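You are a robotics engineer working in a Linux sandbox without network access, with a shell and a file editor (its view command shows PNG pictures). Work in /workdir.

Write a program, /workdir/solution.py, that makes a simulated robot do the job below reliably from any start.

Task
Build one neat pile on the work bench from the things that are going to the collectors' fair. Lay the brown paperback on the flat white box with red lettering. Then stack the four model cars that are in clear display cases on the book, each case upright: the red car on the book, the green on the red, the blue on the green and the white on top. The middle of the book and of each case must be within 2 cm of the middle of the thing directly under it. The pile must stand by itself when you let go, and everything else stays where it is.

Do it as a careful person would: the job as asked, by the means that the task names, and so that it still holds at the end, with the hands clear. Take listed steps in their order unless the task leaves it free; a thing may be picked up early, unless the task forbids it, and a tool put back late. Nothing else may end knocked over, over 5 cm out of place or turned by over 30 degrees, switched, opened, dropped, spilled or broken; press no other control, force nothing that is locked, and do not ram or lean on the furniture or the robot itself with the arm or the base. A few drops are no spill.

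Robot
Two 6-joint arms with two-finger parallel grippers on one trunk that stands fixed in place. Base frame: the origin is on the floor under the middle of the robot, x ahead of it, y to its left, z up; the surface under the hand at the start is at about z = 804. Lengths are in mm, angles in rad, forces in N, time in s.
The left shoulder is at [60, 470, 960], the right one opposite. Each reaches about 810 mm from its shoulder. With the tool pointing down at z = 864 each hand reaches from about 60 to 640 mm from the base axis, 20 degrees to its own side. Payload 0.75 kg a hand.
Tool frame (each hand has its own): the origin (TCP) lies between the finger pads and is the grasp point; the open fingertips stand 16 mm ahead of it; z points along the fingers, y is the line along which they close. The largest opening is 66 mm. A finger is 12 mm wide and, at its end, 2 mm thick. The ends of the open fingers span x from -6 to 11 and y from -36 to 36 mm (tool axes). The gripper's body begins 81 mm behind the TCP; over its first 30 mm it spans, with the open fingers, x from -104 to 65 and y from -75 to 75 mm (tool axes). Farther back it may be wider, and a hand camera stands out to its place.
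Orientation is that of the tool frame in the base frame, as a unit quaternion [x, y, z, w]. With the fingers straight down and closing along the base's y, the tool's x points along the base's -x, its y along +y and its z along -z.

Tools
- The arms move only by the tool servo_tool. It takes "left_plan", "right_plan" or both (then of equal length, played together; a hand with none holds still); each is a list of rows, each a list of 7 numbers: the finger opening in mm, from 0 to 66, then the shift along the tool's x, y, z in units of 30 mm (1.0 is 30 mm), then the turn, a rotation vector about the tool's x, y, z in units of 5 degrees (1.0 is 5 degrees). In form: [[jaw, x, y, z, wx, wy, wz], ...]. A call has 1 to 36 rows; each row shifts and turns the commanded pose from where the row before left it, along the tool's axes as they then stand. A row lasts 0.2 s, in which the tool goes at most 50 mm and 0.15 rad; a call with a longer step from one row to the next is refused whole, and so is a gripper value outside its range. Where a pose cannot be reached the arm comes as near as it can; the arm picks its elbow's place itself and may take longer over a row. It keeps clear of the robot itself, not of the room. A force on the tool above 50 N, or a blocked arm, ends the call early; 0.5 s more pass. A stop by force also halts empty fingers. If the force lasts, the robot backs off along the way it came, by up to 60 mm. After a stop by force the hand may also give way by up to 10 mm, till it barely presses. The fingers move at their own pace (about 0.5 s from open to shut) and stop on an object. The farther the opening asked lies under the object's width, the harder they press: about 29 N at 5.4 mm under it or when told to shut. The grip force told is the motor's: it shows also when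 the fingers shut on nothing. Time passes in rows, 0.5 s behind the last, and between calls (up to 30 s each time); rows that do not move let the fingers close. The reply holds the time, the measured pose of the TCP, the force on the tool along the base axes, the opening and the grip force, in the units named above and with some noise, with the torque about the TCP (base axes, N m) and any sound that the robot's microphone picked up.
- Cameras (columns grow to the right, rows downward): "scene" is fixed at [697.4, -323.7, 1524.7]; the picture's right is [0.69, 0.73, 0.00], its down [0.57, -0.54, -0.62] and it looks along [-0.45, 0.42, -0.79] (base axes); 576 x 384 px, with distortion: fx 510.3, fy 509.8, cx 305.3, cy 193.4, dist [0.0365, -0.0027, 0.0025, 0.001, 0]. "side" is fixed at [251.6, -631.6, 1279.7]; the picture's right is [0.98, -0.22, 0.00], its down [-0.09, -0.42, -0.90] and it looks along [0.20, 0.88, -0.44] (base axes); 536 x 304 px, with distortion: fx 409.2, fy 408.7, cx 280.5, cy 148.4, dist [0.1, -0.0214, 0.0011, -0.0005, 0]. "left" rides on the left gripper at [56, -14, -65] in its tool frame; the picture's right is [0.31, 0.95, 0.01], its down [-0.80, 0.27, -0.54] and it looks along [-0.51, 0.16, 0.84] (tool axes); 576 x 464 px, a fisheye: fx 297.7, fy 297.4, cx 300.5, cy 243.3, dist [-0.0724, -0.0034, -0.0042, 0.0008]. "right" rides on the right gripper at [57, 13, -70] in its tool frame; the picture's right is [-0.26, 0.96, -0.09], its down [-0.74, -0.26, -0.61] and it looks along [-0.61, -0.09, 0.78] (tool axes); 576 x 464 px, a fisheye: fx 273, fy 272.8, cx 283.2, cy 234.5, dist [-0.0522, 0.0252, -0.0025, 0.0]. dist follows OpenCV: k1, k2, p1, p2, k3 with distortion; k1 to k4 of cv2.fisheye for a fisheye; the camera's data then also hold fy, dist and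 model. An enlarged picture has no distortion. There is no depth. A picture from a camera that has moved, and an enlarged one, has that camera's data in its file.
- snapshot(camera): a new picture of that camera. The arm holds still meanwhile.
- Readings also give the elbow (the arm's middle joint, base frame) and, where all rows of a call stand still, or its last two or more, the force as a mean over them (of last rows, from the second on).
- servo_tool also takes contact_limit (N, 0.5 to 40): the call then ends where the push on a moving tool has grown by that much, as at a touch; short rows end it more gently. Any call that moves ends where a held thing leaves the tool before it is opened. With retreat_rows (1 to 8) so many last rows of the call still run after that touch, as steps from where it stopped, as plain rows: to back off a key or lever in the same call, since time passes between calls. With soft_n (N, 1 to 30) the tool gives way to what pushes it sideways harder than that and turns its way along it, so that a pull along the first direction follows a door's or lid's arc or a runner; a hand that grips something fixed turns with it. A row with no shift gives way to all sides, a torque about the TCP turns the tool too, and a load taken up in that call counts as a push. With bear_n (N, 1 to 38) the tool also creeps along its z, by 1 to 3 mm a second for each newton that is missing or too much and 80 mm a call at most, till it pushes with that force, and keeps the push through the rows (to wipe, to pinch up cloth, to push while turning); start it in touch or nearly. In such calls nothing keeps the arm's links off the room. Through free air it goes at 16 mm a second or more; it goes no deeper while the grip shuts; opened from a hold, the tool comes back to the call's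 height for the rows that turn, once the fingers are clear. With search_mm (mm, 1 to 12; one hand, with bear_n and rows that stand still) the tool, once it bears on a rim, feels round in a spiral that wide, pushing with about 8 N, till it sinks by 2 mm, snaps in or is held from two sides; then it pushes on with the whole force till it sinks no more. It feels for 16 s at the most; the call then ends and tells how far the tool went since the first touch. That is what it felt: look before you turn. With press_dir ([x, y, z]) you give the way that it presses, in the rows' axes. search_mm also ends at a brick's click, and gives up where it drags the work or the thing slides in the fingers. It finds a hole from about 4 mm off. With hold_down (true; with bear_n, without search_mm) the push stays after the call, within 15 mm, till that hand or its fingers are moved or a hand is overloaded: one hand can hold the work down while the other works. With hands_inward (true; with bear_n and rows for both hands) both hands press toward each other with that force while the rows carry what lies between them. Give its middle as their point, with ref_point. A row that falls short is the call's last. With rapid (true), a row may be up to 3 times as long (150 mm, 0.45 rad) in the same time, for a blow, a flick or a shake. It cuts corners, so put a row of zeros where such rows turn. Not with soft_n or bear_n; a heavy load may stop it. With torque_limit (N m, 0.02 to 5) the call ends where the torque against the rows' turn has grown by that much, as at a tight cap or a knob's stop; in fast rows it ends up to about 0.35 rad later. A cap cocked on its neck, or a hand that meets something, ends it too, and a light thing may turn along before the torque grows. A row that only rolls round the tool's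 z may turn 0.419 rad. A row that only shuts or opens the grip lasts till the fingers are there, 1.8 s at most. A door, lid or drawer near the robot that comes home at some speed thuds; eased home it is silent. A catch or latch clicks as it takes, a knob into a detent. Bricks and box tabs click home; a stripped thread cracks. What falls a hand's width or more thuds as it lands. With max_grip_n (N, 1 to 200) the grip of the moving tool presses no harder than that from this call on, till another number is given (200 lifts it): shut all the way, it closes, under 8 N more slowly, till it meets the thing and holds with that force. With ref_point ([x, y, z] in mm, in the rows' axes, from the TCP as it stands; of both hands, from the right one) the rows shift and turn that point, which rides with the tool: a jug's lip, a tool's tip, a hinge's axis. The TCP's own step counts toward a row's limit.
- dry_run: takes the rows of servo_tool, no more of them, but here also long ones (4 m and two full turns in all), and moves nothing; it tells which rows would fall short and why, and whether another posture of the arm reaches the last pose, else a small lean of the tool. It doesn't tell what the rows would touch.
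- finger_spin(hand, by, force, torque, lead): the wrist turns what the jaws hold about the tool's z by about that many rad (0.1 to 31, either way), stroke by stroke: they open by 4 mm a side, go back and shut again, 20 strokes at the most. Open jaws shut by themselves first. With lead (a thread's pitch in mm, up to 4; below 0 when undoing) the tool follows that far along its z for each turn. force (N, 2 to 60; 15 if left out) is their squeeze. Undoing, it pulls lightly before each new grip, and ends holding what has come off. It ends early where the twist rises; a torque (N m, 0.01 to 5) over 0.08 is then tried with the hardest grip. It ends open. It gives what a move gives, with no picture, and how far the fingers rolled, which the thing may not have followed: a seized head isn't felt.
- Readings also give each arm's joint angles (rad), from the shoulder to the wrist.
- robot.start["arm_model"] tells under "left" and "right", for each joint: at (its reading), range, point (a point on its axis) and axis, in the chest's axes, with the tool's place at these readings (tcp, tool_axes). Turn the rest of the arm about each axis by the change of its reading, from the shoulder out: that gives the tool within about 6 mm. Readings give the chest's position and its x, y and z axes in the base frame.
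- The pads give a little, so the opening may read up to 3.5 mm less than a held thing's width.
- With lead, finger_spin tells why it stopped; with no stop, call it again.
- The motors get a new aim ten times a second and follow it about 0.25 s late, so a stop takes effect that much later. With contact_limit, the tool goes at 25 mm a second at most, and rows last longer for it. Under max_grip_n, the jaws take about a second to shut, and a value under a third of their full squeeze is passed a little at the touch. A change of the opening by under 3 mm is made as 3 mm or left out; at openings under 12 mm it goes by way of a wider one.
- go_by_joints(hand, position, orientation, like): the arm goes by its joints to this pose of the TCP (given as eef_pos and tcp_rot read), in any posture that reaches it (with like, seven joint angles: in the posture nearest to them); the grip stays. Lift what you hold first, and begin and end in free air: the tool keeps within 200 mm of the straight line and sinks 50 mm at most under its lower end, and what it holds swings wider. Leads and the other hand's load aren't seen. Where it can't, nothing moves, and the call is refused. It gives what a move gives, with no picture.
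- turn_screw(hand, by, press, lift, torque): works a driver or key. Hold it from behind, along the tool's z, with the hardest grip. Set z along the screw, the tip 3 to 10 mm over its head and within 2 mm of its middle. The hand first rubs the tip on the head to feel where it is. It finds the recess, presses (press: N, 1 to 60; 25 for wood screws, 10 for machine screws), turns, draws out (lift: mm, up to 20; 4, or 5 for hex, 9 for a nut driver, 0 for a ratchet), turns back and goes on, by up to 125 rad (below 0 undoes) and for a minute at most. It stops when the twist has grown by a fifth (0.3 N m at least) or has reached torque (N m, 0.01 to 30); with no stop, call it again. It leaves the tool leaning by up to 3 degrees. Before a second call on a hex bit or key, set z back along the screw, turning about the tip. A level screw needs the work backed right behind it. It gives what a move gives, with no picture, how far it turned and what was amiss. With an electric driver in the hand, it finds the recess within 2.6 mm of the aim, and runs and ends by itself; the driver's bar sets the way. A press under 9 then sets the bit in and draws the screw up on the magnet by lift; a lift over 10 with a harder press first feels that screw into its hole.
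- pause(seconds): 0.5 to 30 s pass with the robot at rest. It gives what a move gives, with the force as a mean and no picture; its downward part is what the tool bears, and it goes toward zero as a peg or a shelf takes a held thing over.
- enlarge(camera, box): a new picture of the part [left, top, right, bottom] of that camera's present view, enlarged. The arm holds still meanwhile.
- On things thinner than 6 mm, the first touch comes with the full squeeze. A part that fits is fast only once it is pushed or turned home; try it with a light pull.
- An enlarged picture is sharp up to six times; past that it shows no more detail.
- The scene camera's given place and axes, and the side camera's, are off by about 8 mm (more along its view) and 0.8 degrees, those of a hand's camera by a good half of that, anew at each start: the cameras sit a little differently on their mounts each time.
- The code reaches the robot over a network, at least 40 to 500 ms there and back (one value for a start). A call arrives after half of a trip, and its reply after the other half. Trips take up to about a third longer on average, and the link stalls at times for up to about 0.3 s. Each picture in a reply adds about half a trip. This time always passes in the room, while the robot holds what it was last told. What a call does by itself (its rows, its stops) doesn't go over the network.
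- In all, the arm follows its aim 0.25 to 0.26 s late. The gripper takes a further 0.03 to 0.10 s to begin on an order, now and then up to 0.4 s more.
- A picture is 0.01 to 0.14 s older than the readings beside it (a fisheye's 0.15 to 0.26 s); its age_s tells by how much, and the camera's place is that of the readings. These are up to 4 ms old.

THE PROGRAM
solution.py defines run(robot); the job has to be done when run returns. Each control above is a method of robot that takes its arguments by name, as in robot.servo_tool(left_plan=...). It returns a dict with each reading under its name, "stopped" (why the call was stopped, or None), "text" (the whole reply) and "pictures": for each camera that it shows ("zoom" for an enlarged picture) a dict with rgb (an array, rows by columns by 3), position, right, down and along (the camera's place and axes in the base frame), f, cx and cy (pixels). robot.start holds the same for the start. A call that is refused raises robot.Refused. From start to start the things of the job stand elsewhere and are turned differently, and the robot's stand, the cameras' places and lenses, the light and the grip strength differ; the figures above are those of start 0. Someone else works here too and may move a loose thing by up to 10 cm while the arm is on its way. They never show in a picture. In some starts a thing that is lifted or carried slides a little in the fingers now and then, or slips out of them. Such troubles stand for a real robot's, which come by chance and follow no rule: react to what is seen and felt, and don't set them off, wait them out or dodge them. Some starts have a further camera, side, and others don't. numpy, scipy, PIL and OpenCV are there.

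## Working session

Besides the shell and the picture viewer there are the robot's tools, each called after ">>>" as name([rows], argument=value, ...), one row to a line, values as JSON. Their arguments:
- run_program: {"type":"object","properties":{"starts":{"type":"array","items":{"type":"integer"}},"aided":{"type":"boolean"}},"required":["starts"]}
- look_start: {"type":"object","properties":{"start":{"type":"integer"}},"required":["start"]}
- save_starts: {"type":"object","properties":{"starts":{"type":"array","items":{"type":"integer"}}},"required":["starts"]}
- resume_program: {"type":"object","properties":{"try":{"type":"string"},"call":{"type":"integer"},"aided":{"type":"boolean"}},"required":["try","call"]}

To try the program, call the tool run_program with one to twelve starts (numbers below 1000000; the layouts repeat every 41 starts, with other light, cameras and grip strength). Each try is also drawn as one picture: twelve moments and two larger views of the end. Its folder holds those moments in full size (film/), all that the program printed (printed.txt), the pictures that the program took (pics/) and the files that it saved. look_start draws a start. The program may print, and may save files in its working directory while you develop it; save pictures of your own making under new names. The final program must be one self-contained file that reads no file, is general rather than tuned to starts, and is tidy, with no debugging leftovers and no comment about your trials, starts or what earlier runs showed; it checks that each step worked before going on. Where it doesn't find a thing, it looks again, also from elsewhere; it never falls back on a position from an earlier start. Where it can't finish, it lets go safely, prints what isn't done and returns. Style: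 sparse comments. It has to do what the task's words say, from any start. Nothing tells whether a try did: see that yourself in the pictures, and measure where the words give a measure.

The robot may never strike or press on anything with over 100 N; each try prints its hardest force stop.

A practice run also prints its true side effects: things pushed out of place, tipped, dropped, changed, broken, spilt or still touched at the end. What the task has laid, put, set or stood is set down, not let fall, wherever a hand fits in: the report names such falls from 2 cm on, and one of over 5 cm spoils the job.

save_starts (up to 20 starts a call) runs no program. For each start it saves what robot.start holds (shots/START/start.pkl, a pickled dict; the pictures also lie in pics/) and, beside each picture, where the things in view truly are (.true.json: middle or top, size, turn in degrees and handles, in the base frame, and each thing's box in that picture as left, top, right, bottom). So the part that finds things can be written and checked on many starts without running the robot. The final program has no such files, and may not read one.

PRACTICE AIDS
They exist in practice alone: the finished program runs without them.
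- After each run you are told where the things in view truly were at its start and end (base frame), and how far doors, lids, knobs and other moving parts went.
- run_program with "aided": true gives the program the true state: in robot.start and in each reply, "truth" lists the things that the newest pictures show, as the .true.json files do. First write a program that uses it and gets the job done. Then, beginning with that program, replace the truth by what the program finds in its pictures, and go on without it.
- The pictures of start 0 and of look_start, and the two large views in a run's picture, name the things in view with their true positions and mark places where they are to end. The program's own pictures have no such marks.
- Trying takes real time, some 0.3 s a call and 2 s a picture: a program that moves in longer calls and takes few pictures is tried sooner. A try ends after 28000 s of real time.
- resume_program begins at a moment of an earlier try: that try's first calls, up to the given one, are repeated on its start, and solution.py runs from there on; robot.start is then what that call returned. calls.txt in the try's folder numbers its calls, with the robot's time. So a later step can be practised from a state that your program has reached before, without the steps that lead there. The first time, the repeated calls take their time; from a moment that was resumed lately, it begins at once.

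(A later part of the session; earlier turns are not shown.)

```bash
cd /workdir && cat build.sh && wc -l src/*.py && cat src/a_geom.py src/b_view.py src/c_edges.py
```

```text
#!/bin/bash
cd /workdir; cat src/*.py dev/dbg.py > dev/sol.py; cat src/*.py | grep -v '# dbg$' > dev/final.py
   131 src/a_geom.py
   242 src/b_view.py
    66 src/c_edges.py
   340 src/d_arm.py
   335 src/e_things.py
   188 src/f_world.py
   471 src/g_plan.py
   118 src/h_eyes.py
   408 src/i_job.py
  2299 total
"""Stacks the paperback and the four cased model cars on the flat white box."""
import collections
import contextlib
import copy
import functools
import itertools

import cv2
import numpy as np
from scipy import ndimage
from scipy.spatial import cKDTree
from scipy.spatial.transform import Rotation

HANDS = ("left", "right")
CARS = ("red", "green", "blue", "white")
PILE = ("box", "book") + CARS
UP = np.array([0.0, 0.0, 1.0])
DEG = np.pi / 180
CORNERS = np.array(list(itertools.product((-1.0, 1.0), repeat=3)))
BALL = np.r_[np.eye(3), -np.eye(3), CORNERS / np.sqrt(3)]


class Retry(Exception):
    """A step did not work; the hand has to back off and the bench to be looked at again."""


# ---------------------------------------------------------------- geometry

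def rx(a):
    c, s = np.cos(a), np.sin(a)
    return np.array([[1.0, 0, 0], [0, c, -s], [0, s, c]])


def ry(a):
    c, s = np.cos(a), np.sin(a)
    return np.array([[c, 0, s], [0, 1.0, 0], [-s, 0, c]])


def rz(a):
    c, s = np.cos(a), np.sin(a)
    return np.array([[c, -s, 0], [s, c, 0], [0, 0, 1.0]])


def exp_rot(w):
    return cv2.Rodrigues(np.asarray(w, float))[0]


def log_rot(rot):
    return Rotation.from_matrix(rot).as_rotvec()


def frame(rot=None, pos=(0, 0, 0)):
    pose = np.eye(4)
    if rot is not None:
        pose[:3, :3] = rot
    pose[:3, 3] = pos
    return pose


def inverse(pose):
    return frame(pose[:3, :3].T, -pose[:3, :3].T @ pose[:3, 3])


def apply(pose, points):
    return np.asarray(points, float) @ pose[:3, :3].T + pose[:3, 3]


def shifted(pose, shift):
    return frame(pose[:3, :3], pose[:3, 3] + shift)


def nudged(pose, delta):
    """Shifts by delta[:3] and turns about its own origin by delta[3:6], both in outer axes."""
    return frame(exp_rot(delta[3:6]) @ pose[:3, :3], pose[:3, 3] + delta[:3])


def difference(a, b):
    return np.r_[b[:3, 3] - a[:3, 3], log_rot(b[:3, :3] @ a[:3, :3].T)]


def turned_about(pose, point, turn):
    rot = exp_rot(turn)
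    return frame(rot @ pose[:3, :3], point + rot @ (pose[:3, 3] - point))


def unit(v):
    return v / np.maximum(np.linalg.norm(v, axis=-1, keepdims=True), 1e-9)


def ramp(value, low, high):
    return np.clip((value - low) / (high - low), 0, 1).astype(np.float32)


def lattice(half, step):
    return np.stack(np.meshgrid(*(np.linspace(-h, h, int(np.ceil(2 * h / step)) + 1) for h in half)), -1).reshape(-1, 3)


def skin(half, step):
    points = lattice(half, step)
    return points[np.any(np.abs(points) > np.array(half) - 0.1, 1)]


def yaw_of(pose):
    return np.arctan2(pose[1, 0], pose[0, 0])


def wrap(angle, period=2 * np.pi):
    return (angle + period / 2) % period - period / 2


def tool_rot(heading, lean=0.0, roll=0.0):
    """Fingers down, leaning toward the heading, rolled about their own axis."""
    return rz(heading) @ ry(np.pi - lean) @ rz(roll)


def least_squares(residuals, x, scale, rounds=6):
    """Gauss-Newton; residuals(x) gives (rows weighted robustly, plain rows). Returns x and its covariance."""
    x, scale = np.array(x, float), np.asarray(scale, float)
    for _ in range(rounds):
        robust, plain = residuals(x)
        now = np.r_[robust, plain]
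        jac = np.array([np.concatenate(residuals(x + 1e-3 * s)) - now for s in np.diag(scale)]).T * 1e3
        weight = np.r_[1 / (1 + (robust / 2) ** 2), np.ones(len(plain))]
        cov = np.linalg.inv(jac.T @ (jac * weight[:, None]) + 1e-6 * np.eye(len(x)))
        step = cov @ jac.T @ (now * weight)
        x -= step * scale
        if np.abs(step).max() < 2e-3:
            break
    return x, cov * np.outer(scale, scale)


# ---------------------------------------------------------------- pictures

class View:
    """A picture with its lens and the best known pose of its camera."""

    def __init__(self, picture, camera):
        self.camera = camera
        self.rgb = cv2.GaussianBlur(picture["rgb"].astype(np.float32), (0, 0), 0.6)
        self.focal = np.array([picture["f"], picture.get("fy", picture["f"])])
        self.centre = np.array([picture["cx"], picture["cy"]])
        self.model = picture.get("model")
        self.dist = np.array(picture["dist"], float) if self.model else np.zeros(5)
        u, _, v = np.linalg.svd(np.array([picture["right"], picture["down"], picture["along"]]).T)
        self.given = frame(u @ v, picture["position"])
        self.pose = self.given
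        self.clear = np.ones(self.rgb.shape[:2], np.uint8)
        if self.model == "fisheye":
            lit = (cv2.GaussianBlur(self.rgb.max(2), (0, 0), 2) > 45).astype(np.uint8)
            hull = cv2.convexHull(cv2.findNonZero(lit))
            self.clear = cv2.fillConvexPoly(np.zeros_like(lit), hull, 1)
        self.clear = cv2.erode(self.clear, np.ones((7, 7), np.uint8), borderValue=0)
        self.wood, self.features, self.located = None, {}, camera == "scene"

    @property
    def eye(self):
        return self.pose[:3, 3]

    def project(self, points, pose=None):
        pose = self.pose if pose is None else pose
        local = (np.asarray(points, float) - pose[:3, 3]) @ pose[:3, :3]
        x, y, z, k = local[..., 0], local[..., 1], local[..., 2], self.dist
        if self.model == "fisheye":
            r = np.maximum(np.hypot(x, y), 1e-9)
            t = np.arctan2(r, z)
            s = np.minimum(t, 1.4) ** 2
            gain = t * (1 + s * (k[0] + s * (k[1] + s * (k[2] + s * k[3])))) / r
            u, v = x * gain, y * gain
        else:
            x, y = x / np.maximum(z, 1e-3), y / np.maximum(z, 1e-3)
            s = np.minimum(x * x + y * y, 1.2)
            gain = 1 + s * (k[0] + s * (k[1] + s * k[4]))
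            u = x * gain + 2 * k[2] * x * y + k[3] * (s + 2 * x * x)
            v = y * gain + 2 * k[3] * x * y + k[2] * (s + 2 * y * y)
        return np.clip(np.stack([u, v], -1) * self.focal + self.centre, -1e4, 1e4)

    def rays(self, pixels):
        """Unit rays in the camera's axes."""
        flat, k = (np.asarray(pixels, float).reshape(-1, 2) - self.centre) / self.focal, self.dist
        if self.model == "fisheye":
            r = np.linalg.norm(flat, axis=1)
            t = r
            for _ in range(12):
                s = np.minimum(t, 1.4) ** 2
                t = r / (1 + s * (k[0] + s * (k[1] + s * (k[2] + s * k[3]))))
            return np.c_[unit(flat) * np.sin(t)[:, None], np.cos(t)]
        flat = cv2.undistortPoints(flat[:, None], np.eye(3), k)[:, 0]
        return unit(np.c_[flat, np.ones(len(flat))])

    def sample(self, pixels, image=None):
        image = self.rgb if image is None else image
        flat = pixels.reshape(-1, 2).astype(np.float32)
        count = len(flat)
        flat = np.r_[flat, np.zeros((1024 - count % 1024, 2), np.float32)].reshape(-1, 1024, 2)
        mode = cv2.INTER_NEAREST if image.dtype == np.uint8 else cv2.INTER_LINEAR
        values = cv2.remap(image, flat, None, mode).reshape((-1,) + image.shape[2:])
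        return values[:count].reshape(pixels.shape[:-1] + image.shape[2:])

    def sees(self, pixels):
        return self.sample(pixels, self.clear) > 0

    def blank(self, points, grow=7):
        """Marks the hull of the points as hiding what lies behind it."""
        hull = cv2.convexHull(np.round(self.project(points)).astype(np.int32))
        cv2.fillConvexPoly(self.clear, hull, 0)
        cv2.polylines(self.clear, [hull], True, 0, 2 * grow)

    def learn_wood(self, level):
        """Finds the bench's colour in this picture and the pixels that have it."""
        spots = self.project(bench_grid(level, 10)[11:].reshape(-1, 3))
        seen = tint(self.sample(spots[self.sees(spots)]))
        seen = seen[(seen[:, 2] > 0.2) & (seen[:, 0] > 3.6) & (np.abs(seen[:, 1] - 0.18) < 0.22)]
        self.tone = np.median(seen, 0) if len(seen) > 20 else np.array([5.0, 0.18, 0.5])
        self.tint = tint(cv2.GaussianBlur(self.rgb, (0, 0), 0.8)) - self.tone.astype(np.float32)
        light, red, yellow = self.tint.transpose(2, 0, 1)
        shade = np.minimum(light, 0)
        wood = ((np.abs(red + 0.1 * shade) < 0.11 - 0.05 * shade) & (light > -1.1)
                & (yellow > -0.5 * self.tone[2] - 0.15 * shade) & (yellow < 0.27 - 0.35 * shade))
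        glare = (light > 0) & (np.abs(red + 0.05) < 0.15) & (yellow < 0) & (yellow > -0.88 * self.tone[2])
        smooth = np.maximum(*(ndimage.morphological_gradient(image, 3) for image in (light, yellow))) < 0.05
        patches = ndimage.label(ndimage.binary_opening((wood | glare) & smooth, np.ones((5, 5))))[0].ravel()
        woody = np.bincount(patches, wood.ravel()) > 0.25 * np.bincount(patches)
        self.wood = (wood | (glare & (woody[patches] & (patches > 0)).reshape(wood.shape))) & self.clear


def tint(rgb):
    """Log brightness, red over green and green over blue."""
    log = np.log(rgb + 10)
    return np.stack([log.mean(-1), log[..., 0] - log[..., 1], log[..., 1] - log[..., 2]], -1)


def on_level(pose, rays, level):
    way = rays @ pose[:3, :3].T
    return pose[:3, 3] + way * ((level - pose[2, 3]) / np.minimum(way[:, 2], -0.02))[:, None]


BENCH_CORNER = np.array([200.0, -500.0])
BENCH_SPAN = (560, 1040)


def bench_grid(level, step=1):
    x, y = np.meshgrid(*(c + np.arange(0, s, step) for c, s in zip(BENCH_CORNER, BENCH_SPAN)), indexing="ij")
    return np.stack([x, y, np.full(x.shape, level)], -1)


# ---------------------------------------------------------------- the bench's grain as a map

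def grain(view, level):
    """The wood grain seen from straight above at 1 mm a pixel, and how much each pixel counts."""
    points = bench_grid(level, 4)
    pixels = view.project(points)
    size = np.linalg.svd(np.stack(np.gradient(pixels, 4, axis=(0, 1)), -1), compute_uv=False)[..., 1]
    spread = np.array([[0.25, 0, 0], [0, 0.25, 0]])

    def full(image):
        return cv2.warpAffine(image.astype(np.float32), spread, BENCH_SPAN[::-1], borderMode=cv2.BORDER_REPLICATE,
                              flags=cv2.INTER_LINEAR | cv2.WARP_INVERSE_MAP)

    def blur(image, sigma):
        return cv2.GaussianBlur(image, (0, 0), sigma)

    pixels, size = full(pixels), full(size)
    wood = view.sample(pixels, view.wood & view.clear) * (size > 0.3)
    wood = cv2.erode(wood.astype(np.uint8), np.ones((7, 7), np.uint8)).astype(np.float32)
    light = view.sample(pixels, np.log(view.rgb[..., 1] + view.rgb[..., 2] + 20)) * wood
    fine = (blur(light, 1.2) / (blur(wood, 1.2) + 1e-3) - blur(light, 5) / (blur(wood, 5) + 1e-3)) * wood
    power = np.sqrt(blur(fine * fine, 10) / (blur(wood, 10) + 1e-3) + 0.004 ** 2)
    return np.clip(fine / power, -2.5, 2.5), wood * np.minimum(size, 1.5) ** 2


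class GrainMap:
    PATCH = 40

    def __init__(self, level):
        self.level = level
        self.total, self.weight, self.agreed, self.pairs = np.zeros((4, *BENCH_SPAN), np.float32)

    def add(self, view):
        image, weight = grain(view, self.level)
        self.agreed += image * weight * self.total
        self.pairs += weight * self.weight
        self.total += image * weight
        self.weight += weight

    def agreement(self):
        """Near 1 where the views show the same grain, which they do only on the bench's top."""
        return ramp(cv2.blur(self.agreed / (self.pairs + 1e-3), (5, 41)), 0.05, 0.3)

    def matches(self, view, reach):
        """Patch centres, the view's rays to them, and each patch's likeness to the map at every shift."""
        image, weight = grain(view, self.level)
        known = cv2.copyMakeBorder(self.total / (self.weight + 0.01), *[reach] * 4, cv2.BORDER_CONSTANT)
        n, spots, scores = self.PATCH, [], []
        for i, j in itertools.product(*(range(0, s - n + 1, n * 3 // 4) for s in BENCH_SPAN)):
            if np.mean((weight[i:i + n, j:j + n] > 0) & (self.weight[i:i + n, j:j + n] > 0)) > 0.35:
                window = known[i:i + n + 2 * reach, j:j + n + 2 * reach]
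                scores.append(cv2.matchTemplate(window, image[i:i + n, j:j + n], cv2.TM_CCORR) / n ** 2)
                spots.append([*(BENCH_CORNER + [i, j] + (n - 1) / 2), self.level])
        spots = np.array(spots).reshape(-1, 3)
        return spots, unit((spots - view.eye) @ view.pose[:3, :3]), np.array(scores)

    def coarse_pose(self, view, spread):
        """Searches round the view's pose, spread (mm, rad) wide, for the one that suits the map best."""
        reach = int(min(48, 6 + 2.5 * spread[0] + 800 * spread[1]))
        spots, rays, scores = self.matches(view, reach)
        if len(spots) < 6:
            return view.pose
        sigma = np.repeat(spread, 3)
        moves = np.array([on_level(nudged(view.pose, d * 0.01), rays, self.level) - spots
                          for d in np.diag(sigma)])[..., :2] * 100
        rng = np.random.default_rng(0)
        tries = rng.normal(size=(6000, 6))
        index = np.arange(len(spots))
        for width, smooth in ((0.35, 3.0), (0.2, 2.0), (0.12, 1.2), (0.06, 0.6), (0.03, 0.3), (0.0, 0.3)):
            soft = ndimage.gaussian_filter(ndimage.maximum_filter(scores, (1, int(smooth) + 1, int(smooth) + 1)),
                                           (0, smooth / 2, smooth / 2))
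            cell = np.clip(np.round(np.tensordot(tries, moves, 1) + reach).astype(int), 0, 2 * reach)
            merit = soft[index, cell[..., 0], cell[..., 1]].sum(1) - 0.05 * (tries ** 2).sum(1)
            best = tries[np.argsort(-merit)[:100]]
            mixed = best[rng.integers(100, size=(3, 3000))]
            tries = np.r_[best, mixed[0] + 0.5 * (mixed[1] - mixed[2]) * rng.random((3000, 1))
                          + width * rng.normal(size=(3000, 6)) * rng.random((3000, 1))]
        return nudged(view.pose, best[0] * sigma)

    def ties(self, view):
        """Rays of the view, the map's points that they meet, and a weight matrix for each pair."""
        reach = 5
        spots, rays, scores = self.matches(view, reach)
        found = []
        for spot, ray, score in zip(spots, rays, scores):
            away = np.hypot(*np.mgrid[1 - reach:reach, 1 - reach:reach])
            i, j = np.unravel_index(np.argmax(score[1:-1, 1:-1] - 0.004 * away ** 2), away.shape)
            near = score[i:i + 3, j:j + 3].astype(float)
            twist = (near[2, 2] + near[0, 0] - near[0, 2] - near[2, 0]) / 4
            bend = -np.array([[near[0, 1] - 2 * near[1, 1] + near[2, 1], twist],
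                              [twist, near[1, 0] - 2 * near[1, 1] + near[1, 2]]])
            values, axes = np.linalg.eigh(bend)
            if near[1, 1] > 0.15 and values[1] > 0.015:
                values = np.maximum(values, 0.002)
                slope = np.array([near[2, 1] - near[0, 1], near[1, 2] - near[1, 0]]) / 2
                shift = np.array([i, j]) + 1 - reach + axes @ np.clip(axes.T @ slope / values, -1.5, 1.5)
                found.append((ray, spot + [*shift, 0], np.sqrt(np.maximum(values - 0.004, 0) * 40)[:, None] * axes.T))
        return tuple(np.array(column) for column in zip(*found)) if len(found) >= 5 else None

    def locate(self, view, spread):
        """Corrects the view's pose by the grain; returns its ties, or None and leaves the pose."""
        guess, sigma = view.pose, np.repeat(spread, 3)
        view.pose = self.coarse_pose(view, spread)
        for _ in range(2):
            ties = self.ties(view)
            if ties is None:
                break

            def residuals(delta):
                return tie_errors(nudged(guess, delta), ties, self.level), delta / sigma

            delta, _ = least_squares(residuals, difference(guess, view.pose), sigma)
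            view.pose = nudged(guess, delta)
        if ties is not None:
            good = np.linalg.norm(tie_errors(view.pose, ties, self.level).reshape(-1, 2), axis=1) < 2
            if good.sum() >= 8 and good.mean() > 0.6:
                view.located = True
                return tuple(column[good] for column in ties)
        view.pose = guess
        return None


def tie_errors(pose, ties, level, spots=None):
    rays, mapped, weights = ties
    miss = on_level(pose, rays, level) - (mapped if spots is None else spots)
    return np.einsum("nij,nj->ni", weights, miss[:, :2]).ravel()


# ---------------------------------------------------------------- edges

class Outline:
    """Points on a model's edges in its own axes, each with the edge's direction and a point just inside."""

    def __init__(self, edges, spacing, margin=2.0):
        parts = []
        for number, (a, b, inside) in enumerate(edges):
            length = np.linalg.norm(b - a)
            along = np.linspace(margin, length - margin, max(2, int(length / spacing)))[:, None]
            points = a + unit(b - a) * along
            parts.append((points, points + unit(b - a), points + unit(inside), np.full(len(points), number)))
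        self.points, self.ahead, self.inside, self.edge = (np.concatenate(p) for p in zip(*parts))

    def keep(self, mask):
        self.points, self.ahead, self.inside, self.edge = (p[mask] for p in (self.points, self.ahead, self.inside, self.edge))
        return self

    def in_picture(self, view, pose):
        """The points' pixels and the outward normals there."""
        pixels, ahead, inside = (view.project(apply(pose, p)) for p in (self.points, self.ahead, self.inside))
        normals = unit(ahead - pixels)[:, ::-1] * [1, -1]
        return pixels, normals * np.where(np.sum(normals * (inside - pixels), 1) > 0, -1, 1)[:, None]


def edge_profiles(view, pixels, normals, reach, dark):
    """How strong an edge lies at each step along the normals; with dark, only edges that are dark inside."""
    steps = np.arange(-reach - 1, reach + 2)[:, None]
    spots = pixels[:, None] + steps * normals[:, None]
    along = (normals[:, ::-1] * [1, -1])[:, None]
    left, middle, right = (view.sample(spots + k * along) for k in (-1.5, 0, 1.5))
    mean = (left + middle + right) / 3
    across, lengthwise = mean[:, 2:] - mean[:, :-2], (right - left)[:, 1:-1] / 1.5
    if dark:
        strength = across.mean(-1) - 0.7 * np.abs(lengthwise.mean(-1))
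    else:
        strength = (np.linalg.norm(across, axis=-1) - 0.7 * np.linalg.norm(lengthwise, axis=-1)) / 1.7
    brightest = ndimage.maximum_filter1d(mean.mean(-1), 7, axis=1)[:, 1:-1]
    return np.maximum(strength, 0) / (brightest + 25) * view.sees(spots)[:, 1:-1]


def nearest_edges(view, pixels, normals, reach, dark):
    """The likeliest edge near each pixel: its offset along the normal and a weight, 0 where there is none."""
    strength = edge_profiles(view, pixels, normals, reach + 1, dark)
    before, here, after = strength[:, :-2], strength[:, 1:-1], strength[:, 2:]
    peaks = np.where((here >= before) & (here >= after), here / (here + 0.12), 0)
    best = np.argmax(peaks * np.exp(-0.5 * (np.arange(-reach, reach + 1) / (0.8 * reach)) ** 2), 1)
    rows = np.arange(len(best))
    a, b, c, weight = (s[rows, best] for s in (before, here, after, peaks))
    return best - reach + (c - a) / np.maximum(2 * (2 * b - a - c), 1e-6), np.where(weight > 0.22, weight, 0)


def edge_merit(view, outline, poses, dark, blur):
    """For each pose, the summed evidence of edges under the outline."""
    pixels, normals = outline.in_picture(view, poses[0])
    spots = view.project(np.einsum("kij,nj->kni", poses[:, :3, :3], outline.points) + poses[:, None, :3, 3])
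    ahead = view.project(np.einsum("kij,nj->kni", poses[:, :3, :3], outline.ahead) + poses[:, None, :3, 3])
    turned = unit(ahead - spots)[..., ::-1] * [1, -1]
    turned *= np.sign(np.sum(turned[0] * normals, 1))[:, None]
    soft = cv2.GaussianBlur(view.rgb, (0, 0), blur)
    outer, inner = view.sample(spots + 1.2 * blur * turned, soft), view.sample(spots - 1.2 * blur * turned, soft)
    step = (outer - inner).mean(-1) if dark else np.linalg.norm(outer - inner, axis=-1) / 1.7
    step = np.maximum(step, 0) / (np.maximum(outer, inner).mean(-1) + 25)
    return (step / (step + 0.25) * view.sees(spots)).sum(1)
```

```bash
cd /workdir && cat src/d_arm.py src/e_things.py
```

```text
# ---------------------------------------------------------------- arms

OPEN, CLASP_JAW, CLASP_PUSH, CLASP_PINCH = 66.0, 52.0, 11.0, 7.0
TIP = np.array([5.0, 0.0, 16.0])
JOINT_STIFFNESS = np.array([160, 180, 260, 85, 160, 20]) * 1e3


def between(a, b, share):
    return nudged(a, difference(a, b) * share)


def line(a, b, step):
    """Poses from a (left out) to b, eased at both ends and at most step mm apart."""
    gap = difference(a, b)
    count = int(np.ceil(1.5 * max(np.linalg.norm(gap[:3]), 260 * np.linalg.norm(gap[3:]), 1e-3) / step))
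    return [nudged(a, gap * t * t * (3 - 2 * t)) for t in np.arange(1, count + 1) / count]


def call(arms, control, **arguments):
    try:
        reply = control(**arguments)
        stopped = reply["stopped"] or ("out of reach" in reply["text"] and "the pose is out of reach")
        for arm in arms:
            arm.take(reply)
    except arms[0].robot.Refused as refusal:
        stopped = str(refusal)
    if stopped:
        for arm in arms:
            arm.side = np.zeros(6)
            arm.aim = arm.chain(arm.read + arm.lag(arm.read, arm.side))[0]
        raise Retry(f"a move was stopped: {stopped}")


def play(arms, plans, **options):
    """Plays each arm's rows, all together."""
    count = max(map(len, plans))
    plans = np.array([rows + [rows[-1][:1] + [0] * 6] * (count - len(rows)) for rows in plans])
    for part in np.array_split(plans, (count + 35) // 36, 1):
        call(arms, arms[0].robot.servo_tool, **{arm.hand + "_plan": rows.tolist() for arm, rows in zip(arms, part)}, **options)


class Arm:
    """One arm. Its poses are those of the true fingers: the read joint angles plus calibrated offsets."""

    def __init__(self, robot, hand):
        self.robot, self.hand = robot, hand
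        model = robot.start["arm_model"][hand]
        point = np.array(model["point"])
        self.sign = np.sign(model["axis"][0][2])
        self.shoulder = point[1] + robot.start["chest position"]
        self.links = np.linalg.norm([point[3] - point[1], point[5] - point[3], model["tcp"] - point[5]], axis=1)
        upper = (point[3] - point[1]) @ rz(self.sign * model["at"][0])
        self.bend = np.arctan2(upper[0], upper[2]) - model["at"][1]
        self.limits = np.delete(model["range"], 2, 0).T + [[0.1], [-0.1]]
        self.reach, self.lifts_within = self.links[0] + self.links[1] - 7, {False: np.inf, True: np.inf}
        self.offset, self.calibrated = np.zeros(6), np.zeros(6)
        self.side, self.trim = np.zeros(6), np.zeros(6)
        self.jaw, self.held, self.mount, self.way_out = OPEN, None, None, []
        self.take(robot.start)
        self.aim = self.chain(self.read)[0]

    def take(self, reply):
        self.reading = frame(Rotation.from_quat(reply[self.hand + "_tcp_rot"]).as_matrix(), reply[self.hand + "_eef_pos"])
        self.read = np.delete(reply[self.hand + "_joint angles"], 2)
        self.read += self.joint_step(self.read, difference(self.chain(self.read)[0], self.reading), 200)
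        self.width = reply[self.hand + "_gripper_width"]

    @property
    def joints(self):
        return self.read + self.offset

    @property
    def pose(self):
        return self.chain(self.joints)[0]

    def chain(self, q):
        """The tool's pose, and each joint's axis and a point on it."""
        waist = rz(self.sign * q[0])
        elbow = self.shoulder + (waist @ ry(q[1] + self.bend))[:, 2] * self.links[0]
        fore = waist @ ry(q[1] + q[2])
        wrist = elbow + fore[:, 2] * self.links[1]
        rolled = fore @ rz(self.sign * q[3])
        rot = rolled @ ry(q[4]) @ rz(self.sign * q[5])
        axes = np.array([self.sign * UP, waist[:, 1], waist[:, 1], self.sign * fore[:, 2], rolled[:, 1], self.sign * rot[:, 2]])
        points = np.array([self.shoulder, self.shoulder, elbow, wrist, wrist, wrist])
        return frame(rot, wrist + rot[:, 2] * self.links[2]), axes, points

    def joint_step(self, q, gap, damping):
        pose, axes, points = self.chain(q)
        jac = np.c_[np.cross(axes, pose[:3, 3] - points), 200 * axes]
        return np.linalg.solve(jac @ jac.T + damping ** 2 * np.eye(6), jac @ np.r_[gap[:3], 200 * gap[3:]])

    def span(self, pose):
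        """The wrist's distance from the shoulder."""
        return np.linalg.norm(apply(pose, -self.links[2] * UP) - self.shoulder)

    def stretch(self, pose):
        """The lever by which a load in the hand bears on the shoulder."""
        return np.linalg.norm((pose[:3, 3] - self.shoulder)[:2])

    def postures(self, pose, lax=False):
        """The joint angles that put the tool at the pose: well inside their limits or, if lax, just inside them."""
        upper, fore, hand = self.links
        wrist = pose[:3, 3] - pose[:3, 2] * hand - self.shoulder
        span = np.linalg.norm(wrist)
        if not 180 - 15 * lax < span < self.reach + 4 * lax:
            return []
        waist, slope = np.arctan2(wrist[1], wrist[0]), np.arccos(wrist[2] / span)
        first = slope - np.arccos((upper ** 2 + span ** 2 - fore ** 2) / (2 * upper * span)) - self.bend
        second = slope + np.arccos((fore ** 2 + span ** 2 - upper ** 2) / (2 * fore * span))
        rot = (rz(waist) @ ry(second)).T @ pose[:3, :3]
        both = (np.array([self.sign * waist, first, second - first, self.sign * np.arctan2(s * rot[1, 2], s * rot[0, 2]),
                          s * np.arccos(np.clip(rot[2, 2], -1, 1)), self.sign * np.arctan2(s * rot[2, 1], -s * rot[2, 0])])
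                for s in (1, -1))
        return [q for q in both if np.all((q > self.limits[0] - 0.07 * lax) & (q < self.limits[1] + 0.07 * lax))]

    def trace(self, q, poses):
        """The joint angles along the poses, or None where the arm cannot follow them smoothly."""
        path = []
        for pose in poses:
            near = [p for p in self.postures(pose, lax=True) if np.abs(p - q).max() < 0.45]
            if not near:
                return None
            q = near[0]
            path.append(q)
        return path

    def lag(self, q, side, push=(0, 0, 0)):
        """How far the motors' aim has to lie beyond the joints to overcome weight and friction, and to push with the fingertips."""
        pose, axes, points = self.chain(q)
        out = np.cross(axes[1], UP)
        elbow = (points[3] - points[2]) @ out / 300 + 0.147 * pose[:3, 2] @ out
        shoulder = elbow + 1.23 * (points[2] - points[1]) @ out / 300
        load = np.r_[0, -0.0147 * shoulder, -0.0049 * elbow, 0.0058 * axes[3:] @ np.cross(pose[:3, 2], UP)]
        load += np.cross(axes, apply(pose, TIP) - points) @ push / JOINT_STIFFNESS
        return load + side * (np.r_[0.0027, 0.0064, 0.0011 + 0.0041 * abs(elbow), 0.002, 0.002, 0.0028] + 0.55 * np.abs(load))

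    def aim_for(self, q, last, push=(0, 0, 0)):
        share = np.minimum(np.abs(q - last) / 0.0015, 1)
        self.side += (np.sign(q - last) - self.side) * share
        q = q - self.offset
        return self.chain(q + self.lag(q, self.side, push) + self.trim)[0]

    def rows_to(self, aims, jaws):
        rows = []
        for aim, jaw in zip(aims, jaws):
            gap = difference(self.aim, aim)
            count = int(max(np.linalg.norm(gap[:3]) / 45, np.linalg.norm(gap[3:]) / 0.14)) + 1
            for _ in range(count):
                step = inverse(self.aim) @ nudged(self.aim, gap / count)
                rows.append([float(jaw), *(step[:3, 3] / 30), *(log_rot(step[:3, :3]) / (5 * DEG))])
                self.aim = nudged(self.aim, gap / count)
        self.jaw = jaws[-1]
        return rows

    def aims_along(self, poses, pushes):
        path = self.trace(self.joints, poses)
        if path is None:
            raise Retry(f"the {self.hand} arm cannot follow its path")
        return [self.aim_for(*step) for step in zip(path, [self.joints] + path, pushes)]

    def follow(self, poses, jaws=None):
        aims = self.aims_along(poses, np.zeros((len(poses), 3)))
        play([self], [self.rows_to(aims, [self.jaw] * len(aims) if jaws is None else jaws)])

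    def retrim(self):
        """In free air, takes what the lag's model missed into account from now on."""
        asked = self.read + self.lag(self.read, self.side) + self.trim
        self.trim = np.clip(self.trim + self.joint_step(asked, difference(self.chain(asked)[0], self.aim), 20), -0.03, 0.03)

    def move(self, goal, step=20, within=None):
        """Goes straight to the goal; with within, corrects until it is that near."""
        self.follow(line(self.pose, goal, step))
        for _ in range(3 if within else 0):
            gap = difference(self.pose, goal)
            if np.linalg.norm(gap[:3]) > 14:
                raise Retry(f"the {self.hand} hand is held up")
            self.retrim()
            if np.linalg.norm(np.r_[gap[:3], 80 * gap[3:]]) < within:
                break
            self.follow([goal])

    def withdraw(self):
        """Goes through the poses of its way out: slowly to the first, and to the last as far as it can."""
        step = 7
        while self.way_out:
            goal = self.way_out.pop(0)
            for _ in range(0 if self.way_out else 8):
                if not self.trace(self.joints, line(self.pose, goal, step)):
                    goal = between(self.pose, goal, 0.8)
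            self.move(goal, step)
            step = 14

    def swing(self, q):
        """Goes to the posture by the joints."""
        self.trim = np.zeros(6)
        aim = self.aim_for(q, self.joints)
        call([self], self.robot.go_by_joints, hand=self.hand, position=aim[:3, 3].tolist(),
             orientation=Rotation.from_matrix(aim[:3, :3]).as_quat().tolist(), like=np.insert(q - self.offset, 2, 0).tolist())
        self.aim = aim

    def grip(self, jaw):
        play([self], [self.rows_to([self.aim] * 2, [jaw] * 2)])


class Clasp:
    """Both arms with a thing's corners wedged between their fingers; grips are the hands' poses in the thing's axes."""

    def __init__(self, arms, grips):
        self.arms, self.grips, self.force = arms, grips, 0.0
        self.inward = [unit(apply(grip, TIP) * [-1, -1, 0]) for grip in grips]

    @property
    def poses(self):
        return [arm.pose @ inverse(grip) for arm, grip in zip(self.arms, self.grips)]

    @property
    def pose(self):
        return between(*self.poses, 0.5)

    @property
    def closing(self):
        """How much nearer to each other the hands are than their grips say."""
        hands = [arm.pose for arm in self.arms]
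        now, meant = (np.linalg.norm(apply(a, TIP) - apply(b, TIP)) for a, b in (hands, self.grips))
        return meant - now

    @property
    def holds(self):
        return self.closing < 12 and all(arm.width > CLASP_JAW - 12 for arm in self.arms)

    def follow(self, poses, force):
        forces = np.interp(range(len(poses)), (-1, 2), (self.force, force))[:, None]
        aims = [arm.aims_along(np.array(poses) @ grip, forces * (np.array(poses)[:, :3, :3] @ inward))
                for arm, grip, inward in zip(self.arms, self.grips, self.inward)]
        self.force = force
        play(self.arms, [arm.rows_to(part, [arm.jaw] * len(part)) for arm, part in zip(self.arms, aims)])

    def grip(self, jaw, force):
        play(self.arms, [arm.rows_to([arm.aim] * 3, [jaw] * 3) for arm in self.arms], max_grip_n=force)

    def take_hold(self):
        """The arms push toward each other, and a light pinch keeps all four pads in touch."""
        self.follow([self.pose] * 4, CLASP_PUSH)
        self.grip(CLASP_JAW - 14, CLASP_PINCH)
        dbg("clasp", self.closing)  # dbg
        closing = np.clip(self.closing, -8, 5)
        self.grips = [shifted(grip, closing / 2 * inward) for grip, inward in zip(self.grips, self.inward)]

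    def release(self):
        with contextlib.suppress(Retry):
            self.follow([self.pose] * 4, 2)
        self.grip(CLASP_JAW + 6, 200)

    def move(self, goal, step, force=CLASP_PUSH):
        self.follow(line(self.pose, goal, step), force)
        dbg("clasp", self.closing, force, [arm.width for arm in self.arms], [difference(pose, goal)[2].round() for pose in self.poses])  # dbg
        if not self.holds:
            raise Retry("the book is not between the fingers")

    def lift(self, goal):
        """Rises in stages. The push adds to a stretched arm's load, so it is eased while a hand stays behind."""
        start, force = self.pose, CLASP_PUSH
        for share in (0.2, 0.4, 0.7, 1):
            stage = between(start, goal, share)
            for _ in range(3):
                self.move(stage, 5, force)
                if min(pose[2, 3] for pose in self.poses) > stage[2, 3] - 10:
                    break
                force = max(force - 2.5, 6)
            else:
                raise Retry("the hands do not rise together")


# ---------------------------------------------------------------- the hand's shape, in tool axes

def finger_outline(width):
    edges = []
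    for s in (1, -1):
        tip, outer, back, ridge, root = (np.array([x, s * (width / 2 + y), z]) for x, y, z in (
            (9.87, 0, 16.2), (9.87, 2.1, 16.2), (0.12, 0, 16.2), (18.1, 18.9, -23.9), (-18, 4.9, -35.5)))
        edges += [(outer, ridge, np.array([-1.0, -s, 0])), (tip, back, -UP), (back, root, np.array([1.0, s, 0]))]
    return Outline(edges, 1.5, 1.0)


def finger_sections(width, s, hollow=0.0):
    """The corners of a finger's cross-sections from the tip to the root, where its inner face lies back by hollow."""
    return np.array([[(x, s * (width / 2 + y), z) for x, y in ((low, inner), (high, inner), (high, outer), (low, outer))]
                     for z, low, high, inner, outer in ((16.2, -1, 11, 0, 2.5), (-40, -24, 23, hollow, 27),
                                                        (-55, -30, 26, hollow, 27), (-81, -18, 18, hollow, 27))])


def fit_mount(view, width):
    """The hand camera's pose against the fingers that it sees (the view is in tool axes), and its covariance."""
    ridges, shift = finger_outline(width), np.zeros(3)
    ridges.keep(ridges.edge % 3 == 0)
    for span, step, blur in ((18, 3, 5), (4, 1, 2)):
        grid = shift + np.array(list(itertools.product(np.arange(-span, span + 1, step), repeat=3)))
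        shift = grid[np.argmax(edge_merit(view, ridges, np.array([frame(pos=-g) for g in grid]), True, blur))]
    outline, delta, sigma = finger_outline(width), np.r_[shift, 0, 0, 0], np.repeat([5, 0.45 * DEG], 3)
    for reach in (14, 8, 5, 3, 3):
        view.pose = nudged(view.given, delta)
        pixels, normals = outline.in_picture(view, np.eye(4))
        offsets, weights = nearest_edges(view, pixels, normals, reach, True)

        def residuals(x):
            miss = np.sum((view.project(outline.points, nudged(view.given, x)) - pixels) * normals, 1) - offsets
            return miss * weights, x / sigma

        delta, cov = least_squares(residuals, delta, sigma)
    return nudged(view.given, delta), cov


def calibrate(scene, level, arms, mount_covs, sights):
    """Fits the scene camera's pose, the bench's height, the joint offsets and the mounts to the grain that
< truncated lines 316-388 >
...6, 1e-6, b - a)
        return np.maximum(ends.min(0).max(1), 0) < np.minimum(ends.max(0).min(1), 0.99)

    def solids(self):
        """The parts that cannot be seen through: the slab and the car on it."""
        slab, car = self.at(self.pose @ frame(pos=self.rise * UP)), self.at(self.pose @ frame(pos=-4 * UP))
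        slab.half, car.half = self.slab + 0.5, np.array([38, 15, 12])
        return [slab, car] if self.cased else [slab]

    def outline(self, view, others=(), spacing=4):
        """The slab's edges that the view can show."""
        middle = self.rise * UP
        eye, edges = apply(inverse(self.pose), view.eye) - middle, []
        for a in range(3):
            b, c = (a + 1) % 3, (a + 2) % 3
            for s, t in itertools.product((-1, 1), repeat=2):
                facing = int(s * eye[b] > self.slab[b]) + int(t * eye[c] > self.slab[c])
                if facing == 1 or (facing == 2 and a != 2 and not self.cased):
                    spot, along = np.zeros(3), np.eye(3)[a] * self.slab[a]
                    spot[b], spot[c] = s * self.slab[b], t * self.slab[c]
                    edges.append((middle + spot - along, middle + spot + along, -spot))
        outline = Outline(edges, spacing, 2.5)
        points = apply(self.pose, outline.points)
        shown = view.sees(view.project(points))
        for solid in self.solids()[1:] + [s for other in others if other.name != self.name for s in other.solids()]:
            shown &= ~solid.hides(view.eye, points)
        return outline.keep(shown)


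def sharpness(view, point):
    """Pixels to a millimetre at the point."""
    return view.focal[0] / np.linalg.norm(view.eye - point)


def spread_of(shift, rise, tilt, turn):
    return np.diag([shift, shift, rise, tilt * DEG, tilt * DEG, turn * DEG])


def fit_edges(thing, views, spread, others=(), reaches=(6, 4, 2.5, 1.5), resize=0.0):
    """Draws the thing onto the edges in the views, within the spread (columns: ways it may move).
    Returns the fitted thing and the share of its outline that then lies on an edge."""
    views = [v for v in views if sharpness(v, thing.centre) > 0.55]
    count = spread.shape[1]
    x, fitted, share = np.zeros(count + 2), thing, 0.0
    for reach in reaches:
        found = []
        for view in views:
            outline = fitted.outline(view, others)
            if len(outline.points) > 8:
                pixels, normals = outline.in_picture(view, fitted.pose)
                scale = sharpness(view, fitted.centre)
                offsets, weights = nearest_edges(view, pixels, normals, int(np.clip(reach * scale, 2, 24)), thing.cased)
                found.append((view, outline.points / np.r_[1 + resize * x[count:], 1], pixels + normals * offsets[:, None],
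                              normals / max(1, scale * 0.7), weights))
        if sum((weights > 0).sum() for *_, weights in found) < 15:
            return thing, 0.0

        def misses(x):
            pose, size = nudged(thing.pose, spread @ x[:count]), np.r_[1 + resize * x[count:], 1]
            return np.concatenate([np.sum((view.project(apply(pose, points * size)) - pixels) * normals, 1)
                                   for view, points, pixels, normals, _ in found])

        weights = np.concatenate([weights for *_, weights in found])
        x, _ = least_squares(lambda x: (misses(x) * weights * 6 / (1.5 + reach), 2 * x), x, np.ones(len(x)), 4)
        fitted, size = thing.at(nudged(thing.pose, spread @ x[:count])), np.r_[1 + resize * x[count:], 1]
        fitted.half, fitted.slab = thing.half * size, thing.slab * size
        share = np.mean((np.abs(misses(x)) < 1.2) & (weights > 0))
    return fitted, share


def evolve(merit, count, rng, rounds=14, size=1500):
    """Looks for the best of merit(x) with x about normally distributed."""
    tries = rng.normal(size=(3 * size, count))
    for width in np.geomspace(0.3, 0.01, rounds):
        best = tries[np.argsort(-merit(tries))[:size // 15]]
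        mixed = best[rng.integers(len(best), size=(3, size))]
        tries = np.r_[best, mixed[0] + 0.7 * (mixed[1] - mixed[2]) * rng.random((size, 1))
                      + width * rng.normal(size=(size, count)) * rng.random((size, 1))]
    return best[0]


def all_nudged(pose, deltas):
    poses = np.tile(pose, (len(deltas), 1, 1))
    poses[:, :3, :3] = Rotation.from_rotvec(deltas[:, 3:]).as_matrix() @ pose[:3, :3]
    poses[:, :3, 3] += deltas[:, :3]
    return poses


def track(thing, views, spread, others=()):
    """Like fit_edges, for a thing that may lie well away from where it is thought to be."""
    outlines = [(view, thing.outline(view, others, 6)) for view in views]
    outlines = [(view, outline) for view, outline in outlines if len(outline.points) > 5]
    count = sum(len(outline.points) for _, outline in outlines)
    near = fit_edges(thing, views, spread, others, (4, 2.5, 1.5))
    if not count or near[1] > 0.75:
        return near

    def merit(tries):
        poses = np.r_[[thing.pose], all_nudged(thing.pose, tries @ spread.T)]
        edges = sum(edge_merit(view, outline, poses, thing.cased, np.clip(sharpness(view, thing.centre), 1.2, 3.0))
                    for view, outline in outlines)
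        return edges[1:] / count - 0.004 * (tries ** 2).sum(1)

    found = thing.at(nudged(thing.pose, spread @ evolve(merit, spread.shape[1], np.random.default_rng(0), 9, 500)))
    far = fit_edges(found, views, spread, others, (3, 2, 1.5))
    return far if far[1] > near[1] + 0.1 else near


# ---------------------------------------------------------------- finding things in many views

def colours(view):
    return view.tint * [1, 2, 2]


def blackness(view):
    return ramp(-view.tint[..., 0], 0.4, 1.0)


def whiteness(view):
    return ramp(-view.tint[..., 2] / view.tone[2], 0.25, 0.7) * ramp(view.tint[..., 0], -0.14, 0.06)


def redness(view):
    return ramp(view.tint[..., 1], 0.12, 0.35) * ramp(-view.tint[..., 2] / view.tone[2], 0.1, 0.5)


def brownness(view):
    light, red, yellow = view.tint.transpose(2, 0, 1)
    return ramp(red - 0.25 * light - 0.5 * yellow, 0.05, 0.2) * (np.abs(red - 0.2) < 0.26) * (np.abs(light + 0.47) < 0.45)


def paints(view):
    """How much each pixel has of the cars' four colours."""
    light, red, yellow = view.tint.transpose(2, 0, 1)
    red, yellow = red + 0.75 * view.tone[1], yellow + 0.85 * view.tone[2]
    return np.dstack([ramp(red, 0.35, 0.6) * (yellow < 0.4), ramp(-red, 0.1, 0.25) * ramp(yellow, 0.1, 0.25),
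                      ramp(-yellow, 0.12, 0.3) * (red < 0.1), 0.7 * whiteness(view) * (np.hypot(red, yellow) < 0.22)])


def blend(views, points, feature):
    """The feature's mean over the views at the points; near and steep views count most."""
    total, weights = 0, 0.02
    for view in views:
        if feature not in view.features:
            view.features[feature] = np.atleast_3d(feature(view)).astype(np.float32)
        image, pixels, ray = view.features[feature], view.project(points), points - view.eye
        span = np.linalg.norm(ray, axis=-1)
        weight = view.sees(pixels) * np.minimum(view.focal[0] / span, 1.2) * (0.1 + (ray[..., 2] / span) ** 2)
        total = total + view.sample(pixels, image) * weight[..., None]
        weights = weights + weight[..., None]
    return total / weights


class Bench:
    """The bench's top: its height and its near edge."""

    def __init__(self, views, grain_map):
        self.level = grain_map.level
        along = np.arange(-400.0, 400, 8)
        lines = np.array(list(itertools.product(np.arange(170.0, 360, 2), np.arange(-0.26, 0.26, 0.004))))
        cells = np.stack(np.broadcast_arrays(lines[:, :1] + lines[:, 1:] * along, along)) - BENCH_CORNER[:, None, None]
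        wood = np.cumsum(grain_map.agreement() - 0.6, 0)
        merit = -0.02 * ndimage.map_coordinates(wood, cells, order=1).mean(1)
        image = blend(views, bench_grid(self.level, 2) - [40, 0, 0], colours)
        step = np.clip(image[2:] - image[:-2], -0.1, 0.1).transpose(2, 0, 1) * 10
        merit += np.linalg.norm([ndimage.map_coordinates(s, (cells + [[[38]], [[0]]]) / 2, order=1).mean(1) for s in step], axis=0)
        self.edge, self.slant = lines[np.argmax(merit)]

    def inset(self, points):
        """How far the points lie behind the near edge."""
        return (points[..., 0] - self.edge - self.slant * points[..., 1]) / np.hypot(1, self.slant)

    def work_zone(self, step):
        grid = bench_grid(self.level, step)
        return (self.inset(grid) > 10) & (grid[..., 0] < 720) & (np.abs(grid[..., 1] - 20) < 490)


def rectangles(image, zone, half, rim, count):
    """The likeliest bright rectangles in a picture of the bench at 2 mm a pixel: (contrast, x, y, yaw)."""
    reach = int(np.hypot(*half) / 2) + 5
    grid = np.stack(np.mgrid[-reach:reach + 1, -reach:reach + 1], -1) * 2.0
    yaws, scores = np.arange(0, np.pi, 4 * DEG), []
    for yaw in yaws:
        out = (np.abs(grid @ rz(yaw)[:2, :2]) - half).max(-1)
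        inner, outer = ramp(-out, -1, 1) * ramp(out, -rim - 1, -rim + 1), ramp(out, 0, 2) * ramp(-out, -7, -5)
        scores.append(cv2.filter2D(image.astype(np.float32), -1, inner / inner.sum() - outer / outer.sum()))
    best, which, found = np.max(scores, 0) * zone, np.argmax(scores, 0), []
    for _ in range(count):
        i, j = np.unravel_index(np.argmax(best), best.shape)
        found.append((best[i, j], *(BENCH_CORNER + [2 * i, 2 * j]), yaws[which[i, j]]))
        cv2.circle(best, (int(j), int(i)), int(half[1] * 0.75), -1.0, -1)
    return found


def paint_of(case, views):
    return blend(views, apply(case.pose, lattice((32, 8, 0), 4) - 2 * UP), paints).mean(0)


def evidence(thing, share, views, level):
    """The outline's share, and more where a piled case shows its car: dark edges show poorly against the pile."""
    piled = thing.cased and thing.bottom > level + 40
    return share + 0.22 * (piled and any(paint_of(thing, [view])[CARS.index(thing.name)] > 0.15 for view in views))


def find_cases(views, bench, others, height):
    """The cases that stand upright at that height, by their cars' colours."""
    dark, found = blend(views, bench_grid(height + 4, 2), blackness)[..., 0], []
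    for contrast, x, y, yaw in rectangles(dark, bench.work_zone(2), np.array([50.5, 24.8]), 6, 10):
        case = Thing(CARS[0], frame(rz(yaw), (x, y, height + 23.5)))
        shown = [v for v in views if not any(o.hides(v.eye, case.centre[None])[0] for o in others if not o.cased)]
        paint = paint_of(case, shown or views)
        case.name = CARS[np.argmax(paint)]
        case, share = fit_edges(case, views, spread_of(4, 0.3, 0, 4), others, resize=0.02)
        ground = apply(case.pose, lattice((58, 32, 0), 8) - 20 * UP)
        around = blend(shown or views, ground[case.distance(ground) > 5], paints).mean(0)
        if contrast > 0.1 and share > 0.45 and paint.max() > 0.08 and around[np.argmax(paint)] < 0.3:
            found.append((contrast * share ** 4 * min(paint.max(), 0.2), case))
    return {case.name: case for _, case in sorted(found, key=lambda pair: pair[0])}


def find_box(views, bench, others):
    white = blend(views, bench_grid(bench.level + 30, 2), whiteness)[..., 0]
    for contrast, x, y, yaw in rectangles(white, bench.work_zone(2), np.array([60, 45]), 14, 3):
        box = Thing("box", frame(rz(yaw), (x, y, bench.level + 15)))
        box, share = fit_edges(box, views, spread_of(4, 0.7, 0, 4), others, resize=0.02)
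        letters = blend(views, apply(box.pose, lattice((36, 14, 0), 1.5) + box.half[2] * UP), redness).mean()
        if contrast > 0.25 and share > 0.4 and letters > 0.005:
            return box
    return None


def find_book(views, bench):
    """Searches the space over the bench for the brown cover, which may lie tilted."""
    step, heights, level = 4, np.arange(14, 135, 6), bench.level
    brown = np.dstack([blend(views, bench_grid(level + h, step), brownness)[..., 0] for h in heights])
    mass = ndimage.uniform_filter(brown * bench.work_zone(step)[..., None], (20, 20, 1), mode="constant").max(2)
    cover = Thing("book", np.eye(4))
    half = cover.slab * [1, 1, 0]
    rim = np.array([p for p in lattice(half, 11) if np.any(np.abs(p[:2]) > half[:2] - 1)])
    outward = np.sign(rim) * (np.abs(rim) > half - 1)
    probes = np.r_[rim - 5 * outward, rim * 0.6, rim + 5 * outward]
    signs = np.repeat([1, 0.5, -1], len(rim)) / len(rim)
    spread, rng, best = np.diag([25, 25, 22, 20 * DEG, 20 * DEG, 35 * DEG]), np.random.default_rng(0), (None, 0.4)
    for _ in range(3):
        i, j = np.unravel_index(np.argmax(mass), mass.shape)
        mass[max(i - 25, 0):i + 25, max(j - 25, 0):j + 25] = 0
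        for yaw in (0, np.pi / 2):
            seed = frame(rz(yaw), (*(BENCH_CORNER + [step * i, step * j]), level + 60))

            def merit(tries):
                poses = all_nudged(seed, tries @ spread)
                points = probes @ poses[:, :3, :3].transpose(0, 2, 1) + poses[:, None, :3, 3]
                cells = (points - [*BENCH_CORNER, level + heights[0]]) / [step, step, 6]
                return ndimage.map_coordinates(brown, cells.transpose(2, 0, 1), order=1) @ signs

            pose = nudged(seed, spread @ evolve(merit, 6, rng, size=900))
            book, share = fit_edges(cover.at(pose @ frame(pos=-cover.slab[2] * UP)), views, spread_of(6, 8, 5, 4),
                                    reaches=(9, 6, 4, 2.5, 1.5), resize=0.02)
            if share > best[1] and blend(views, apply(book.pose, rim * 0.7 + cover.slab[2] * UP), brownness).mean() > 0.35:
                best = book, share
        if best[1] > 0.55:
            break
    return best[0]


def find_things(views, bench, known):
    """The things of the job that the views show; known ones are looked for where they were, first."""
    things = {}
    for name, old in known.items():
        thing, share = fit_edges(old, views, spread_of(3, 1, 0.5, 2), known.values())
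        if evidence(thing, share, views, bench.level) > 0.5:
            things[name] = thing
    found = {"book": things.get("book") or find_book(views, bench)}
    found["box"] = things.get("box") or find_box(views, bench, [t for t in found.values() if t])
    things.update({name: thing for name, thing in found.items() if thing})
    if "box" not in things and "box" in known:
        box, share = track(known["box"], views, spread_of(12, 0.3, 0, 8), things.values())
        if share > 0.55:
            things["box"] = box
        elif "book" in things and offset_on(things["book"], known["box"]) < 40:
            things["box"] = known["box"]
    for below in (None,) + PILE[:-1]:
        if set(CARS) - set(things) and (below is None or (below in things and things[below].level)):
            height = things[below].top if below else bench.level
            things = {**find_cases(views, bench, list(things.values()), height), **things}
    return things
```

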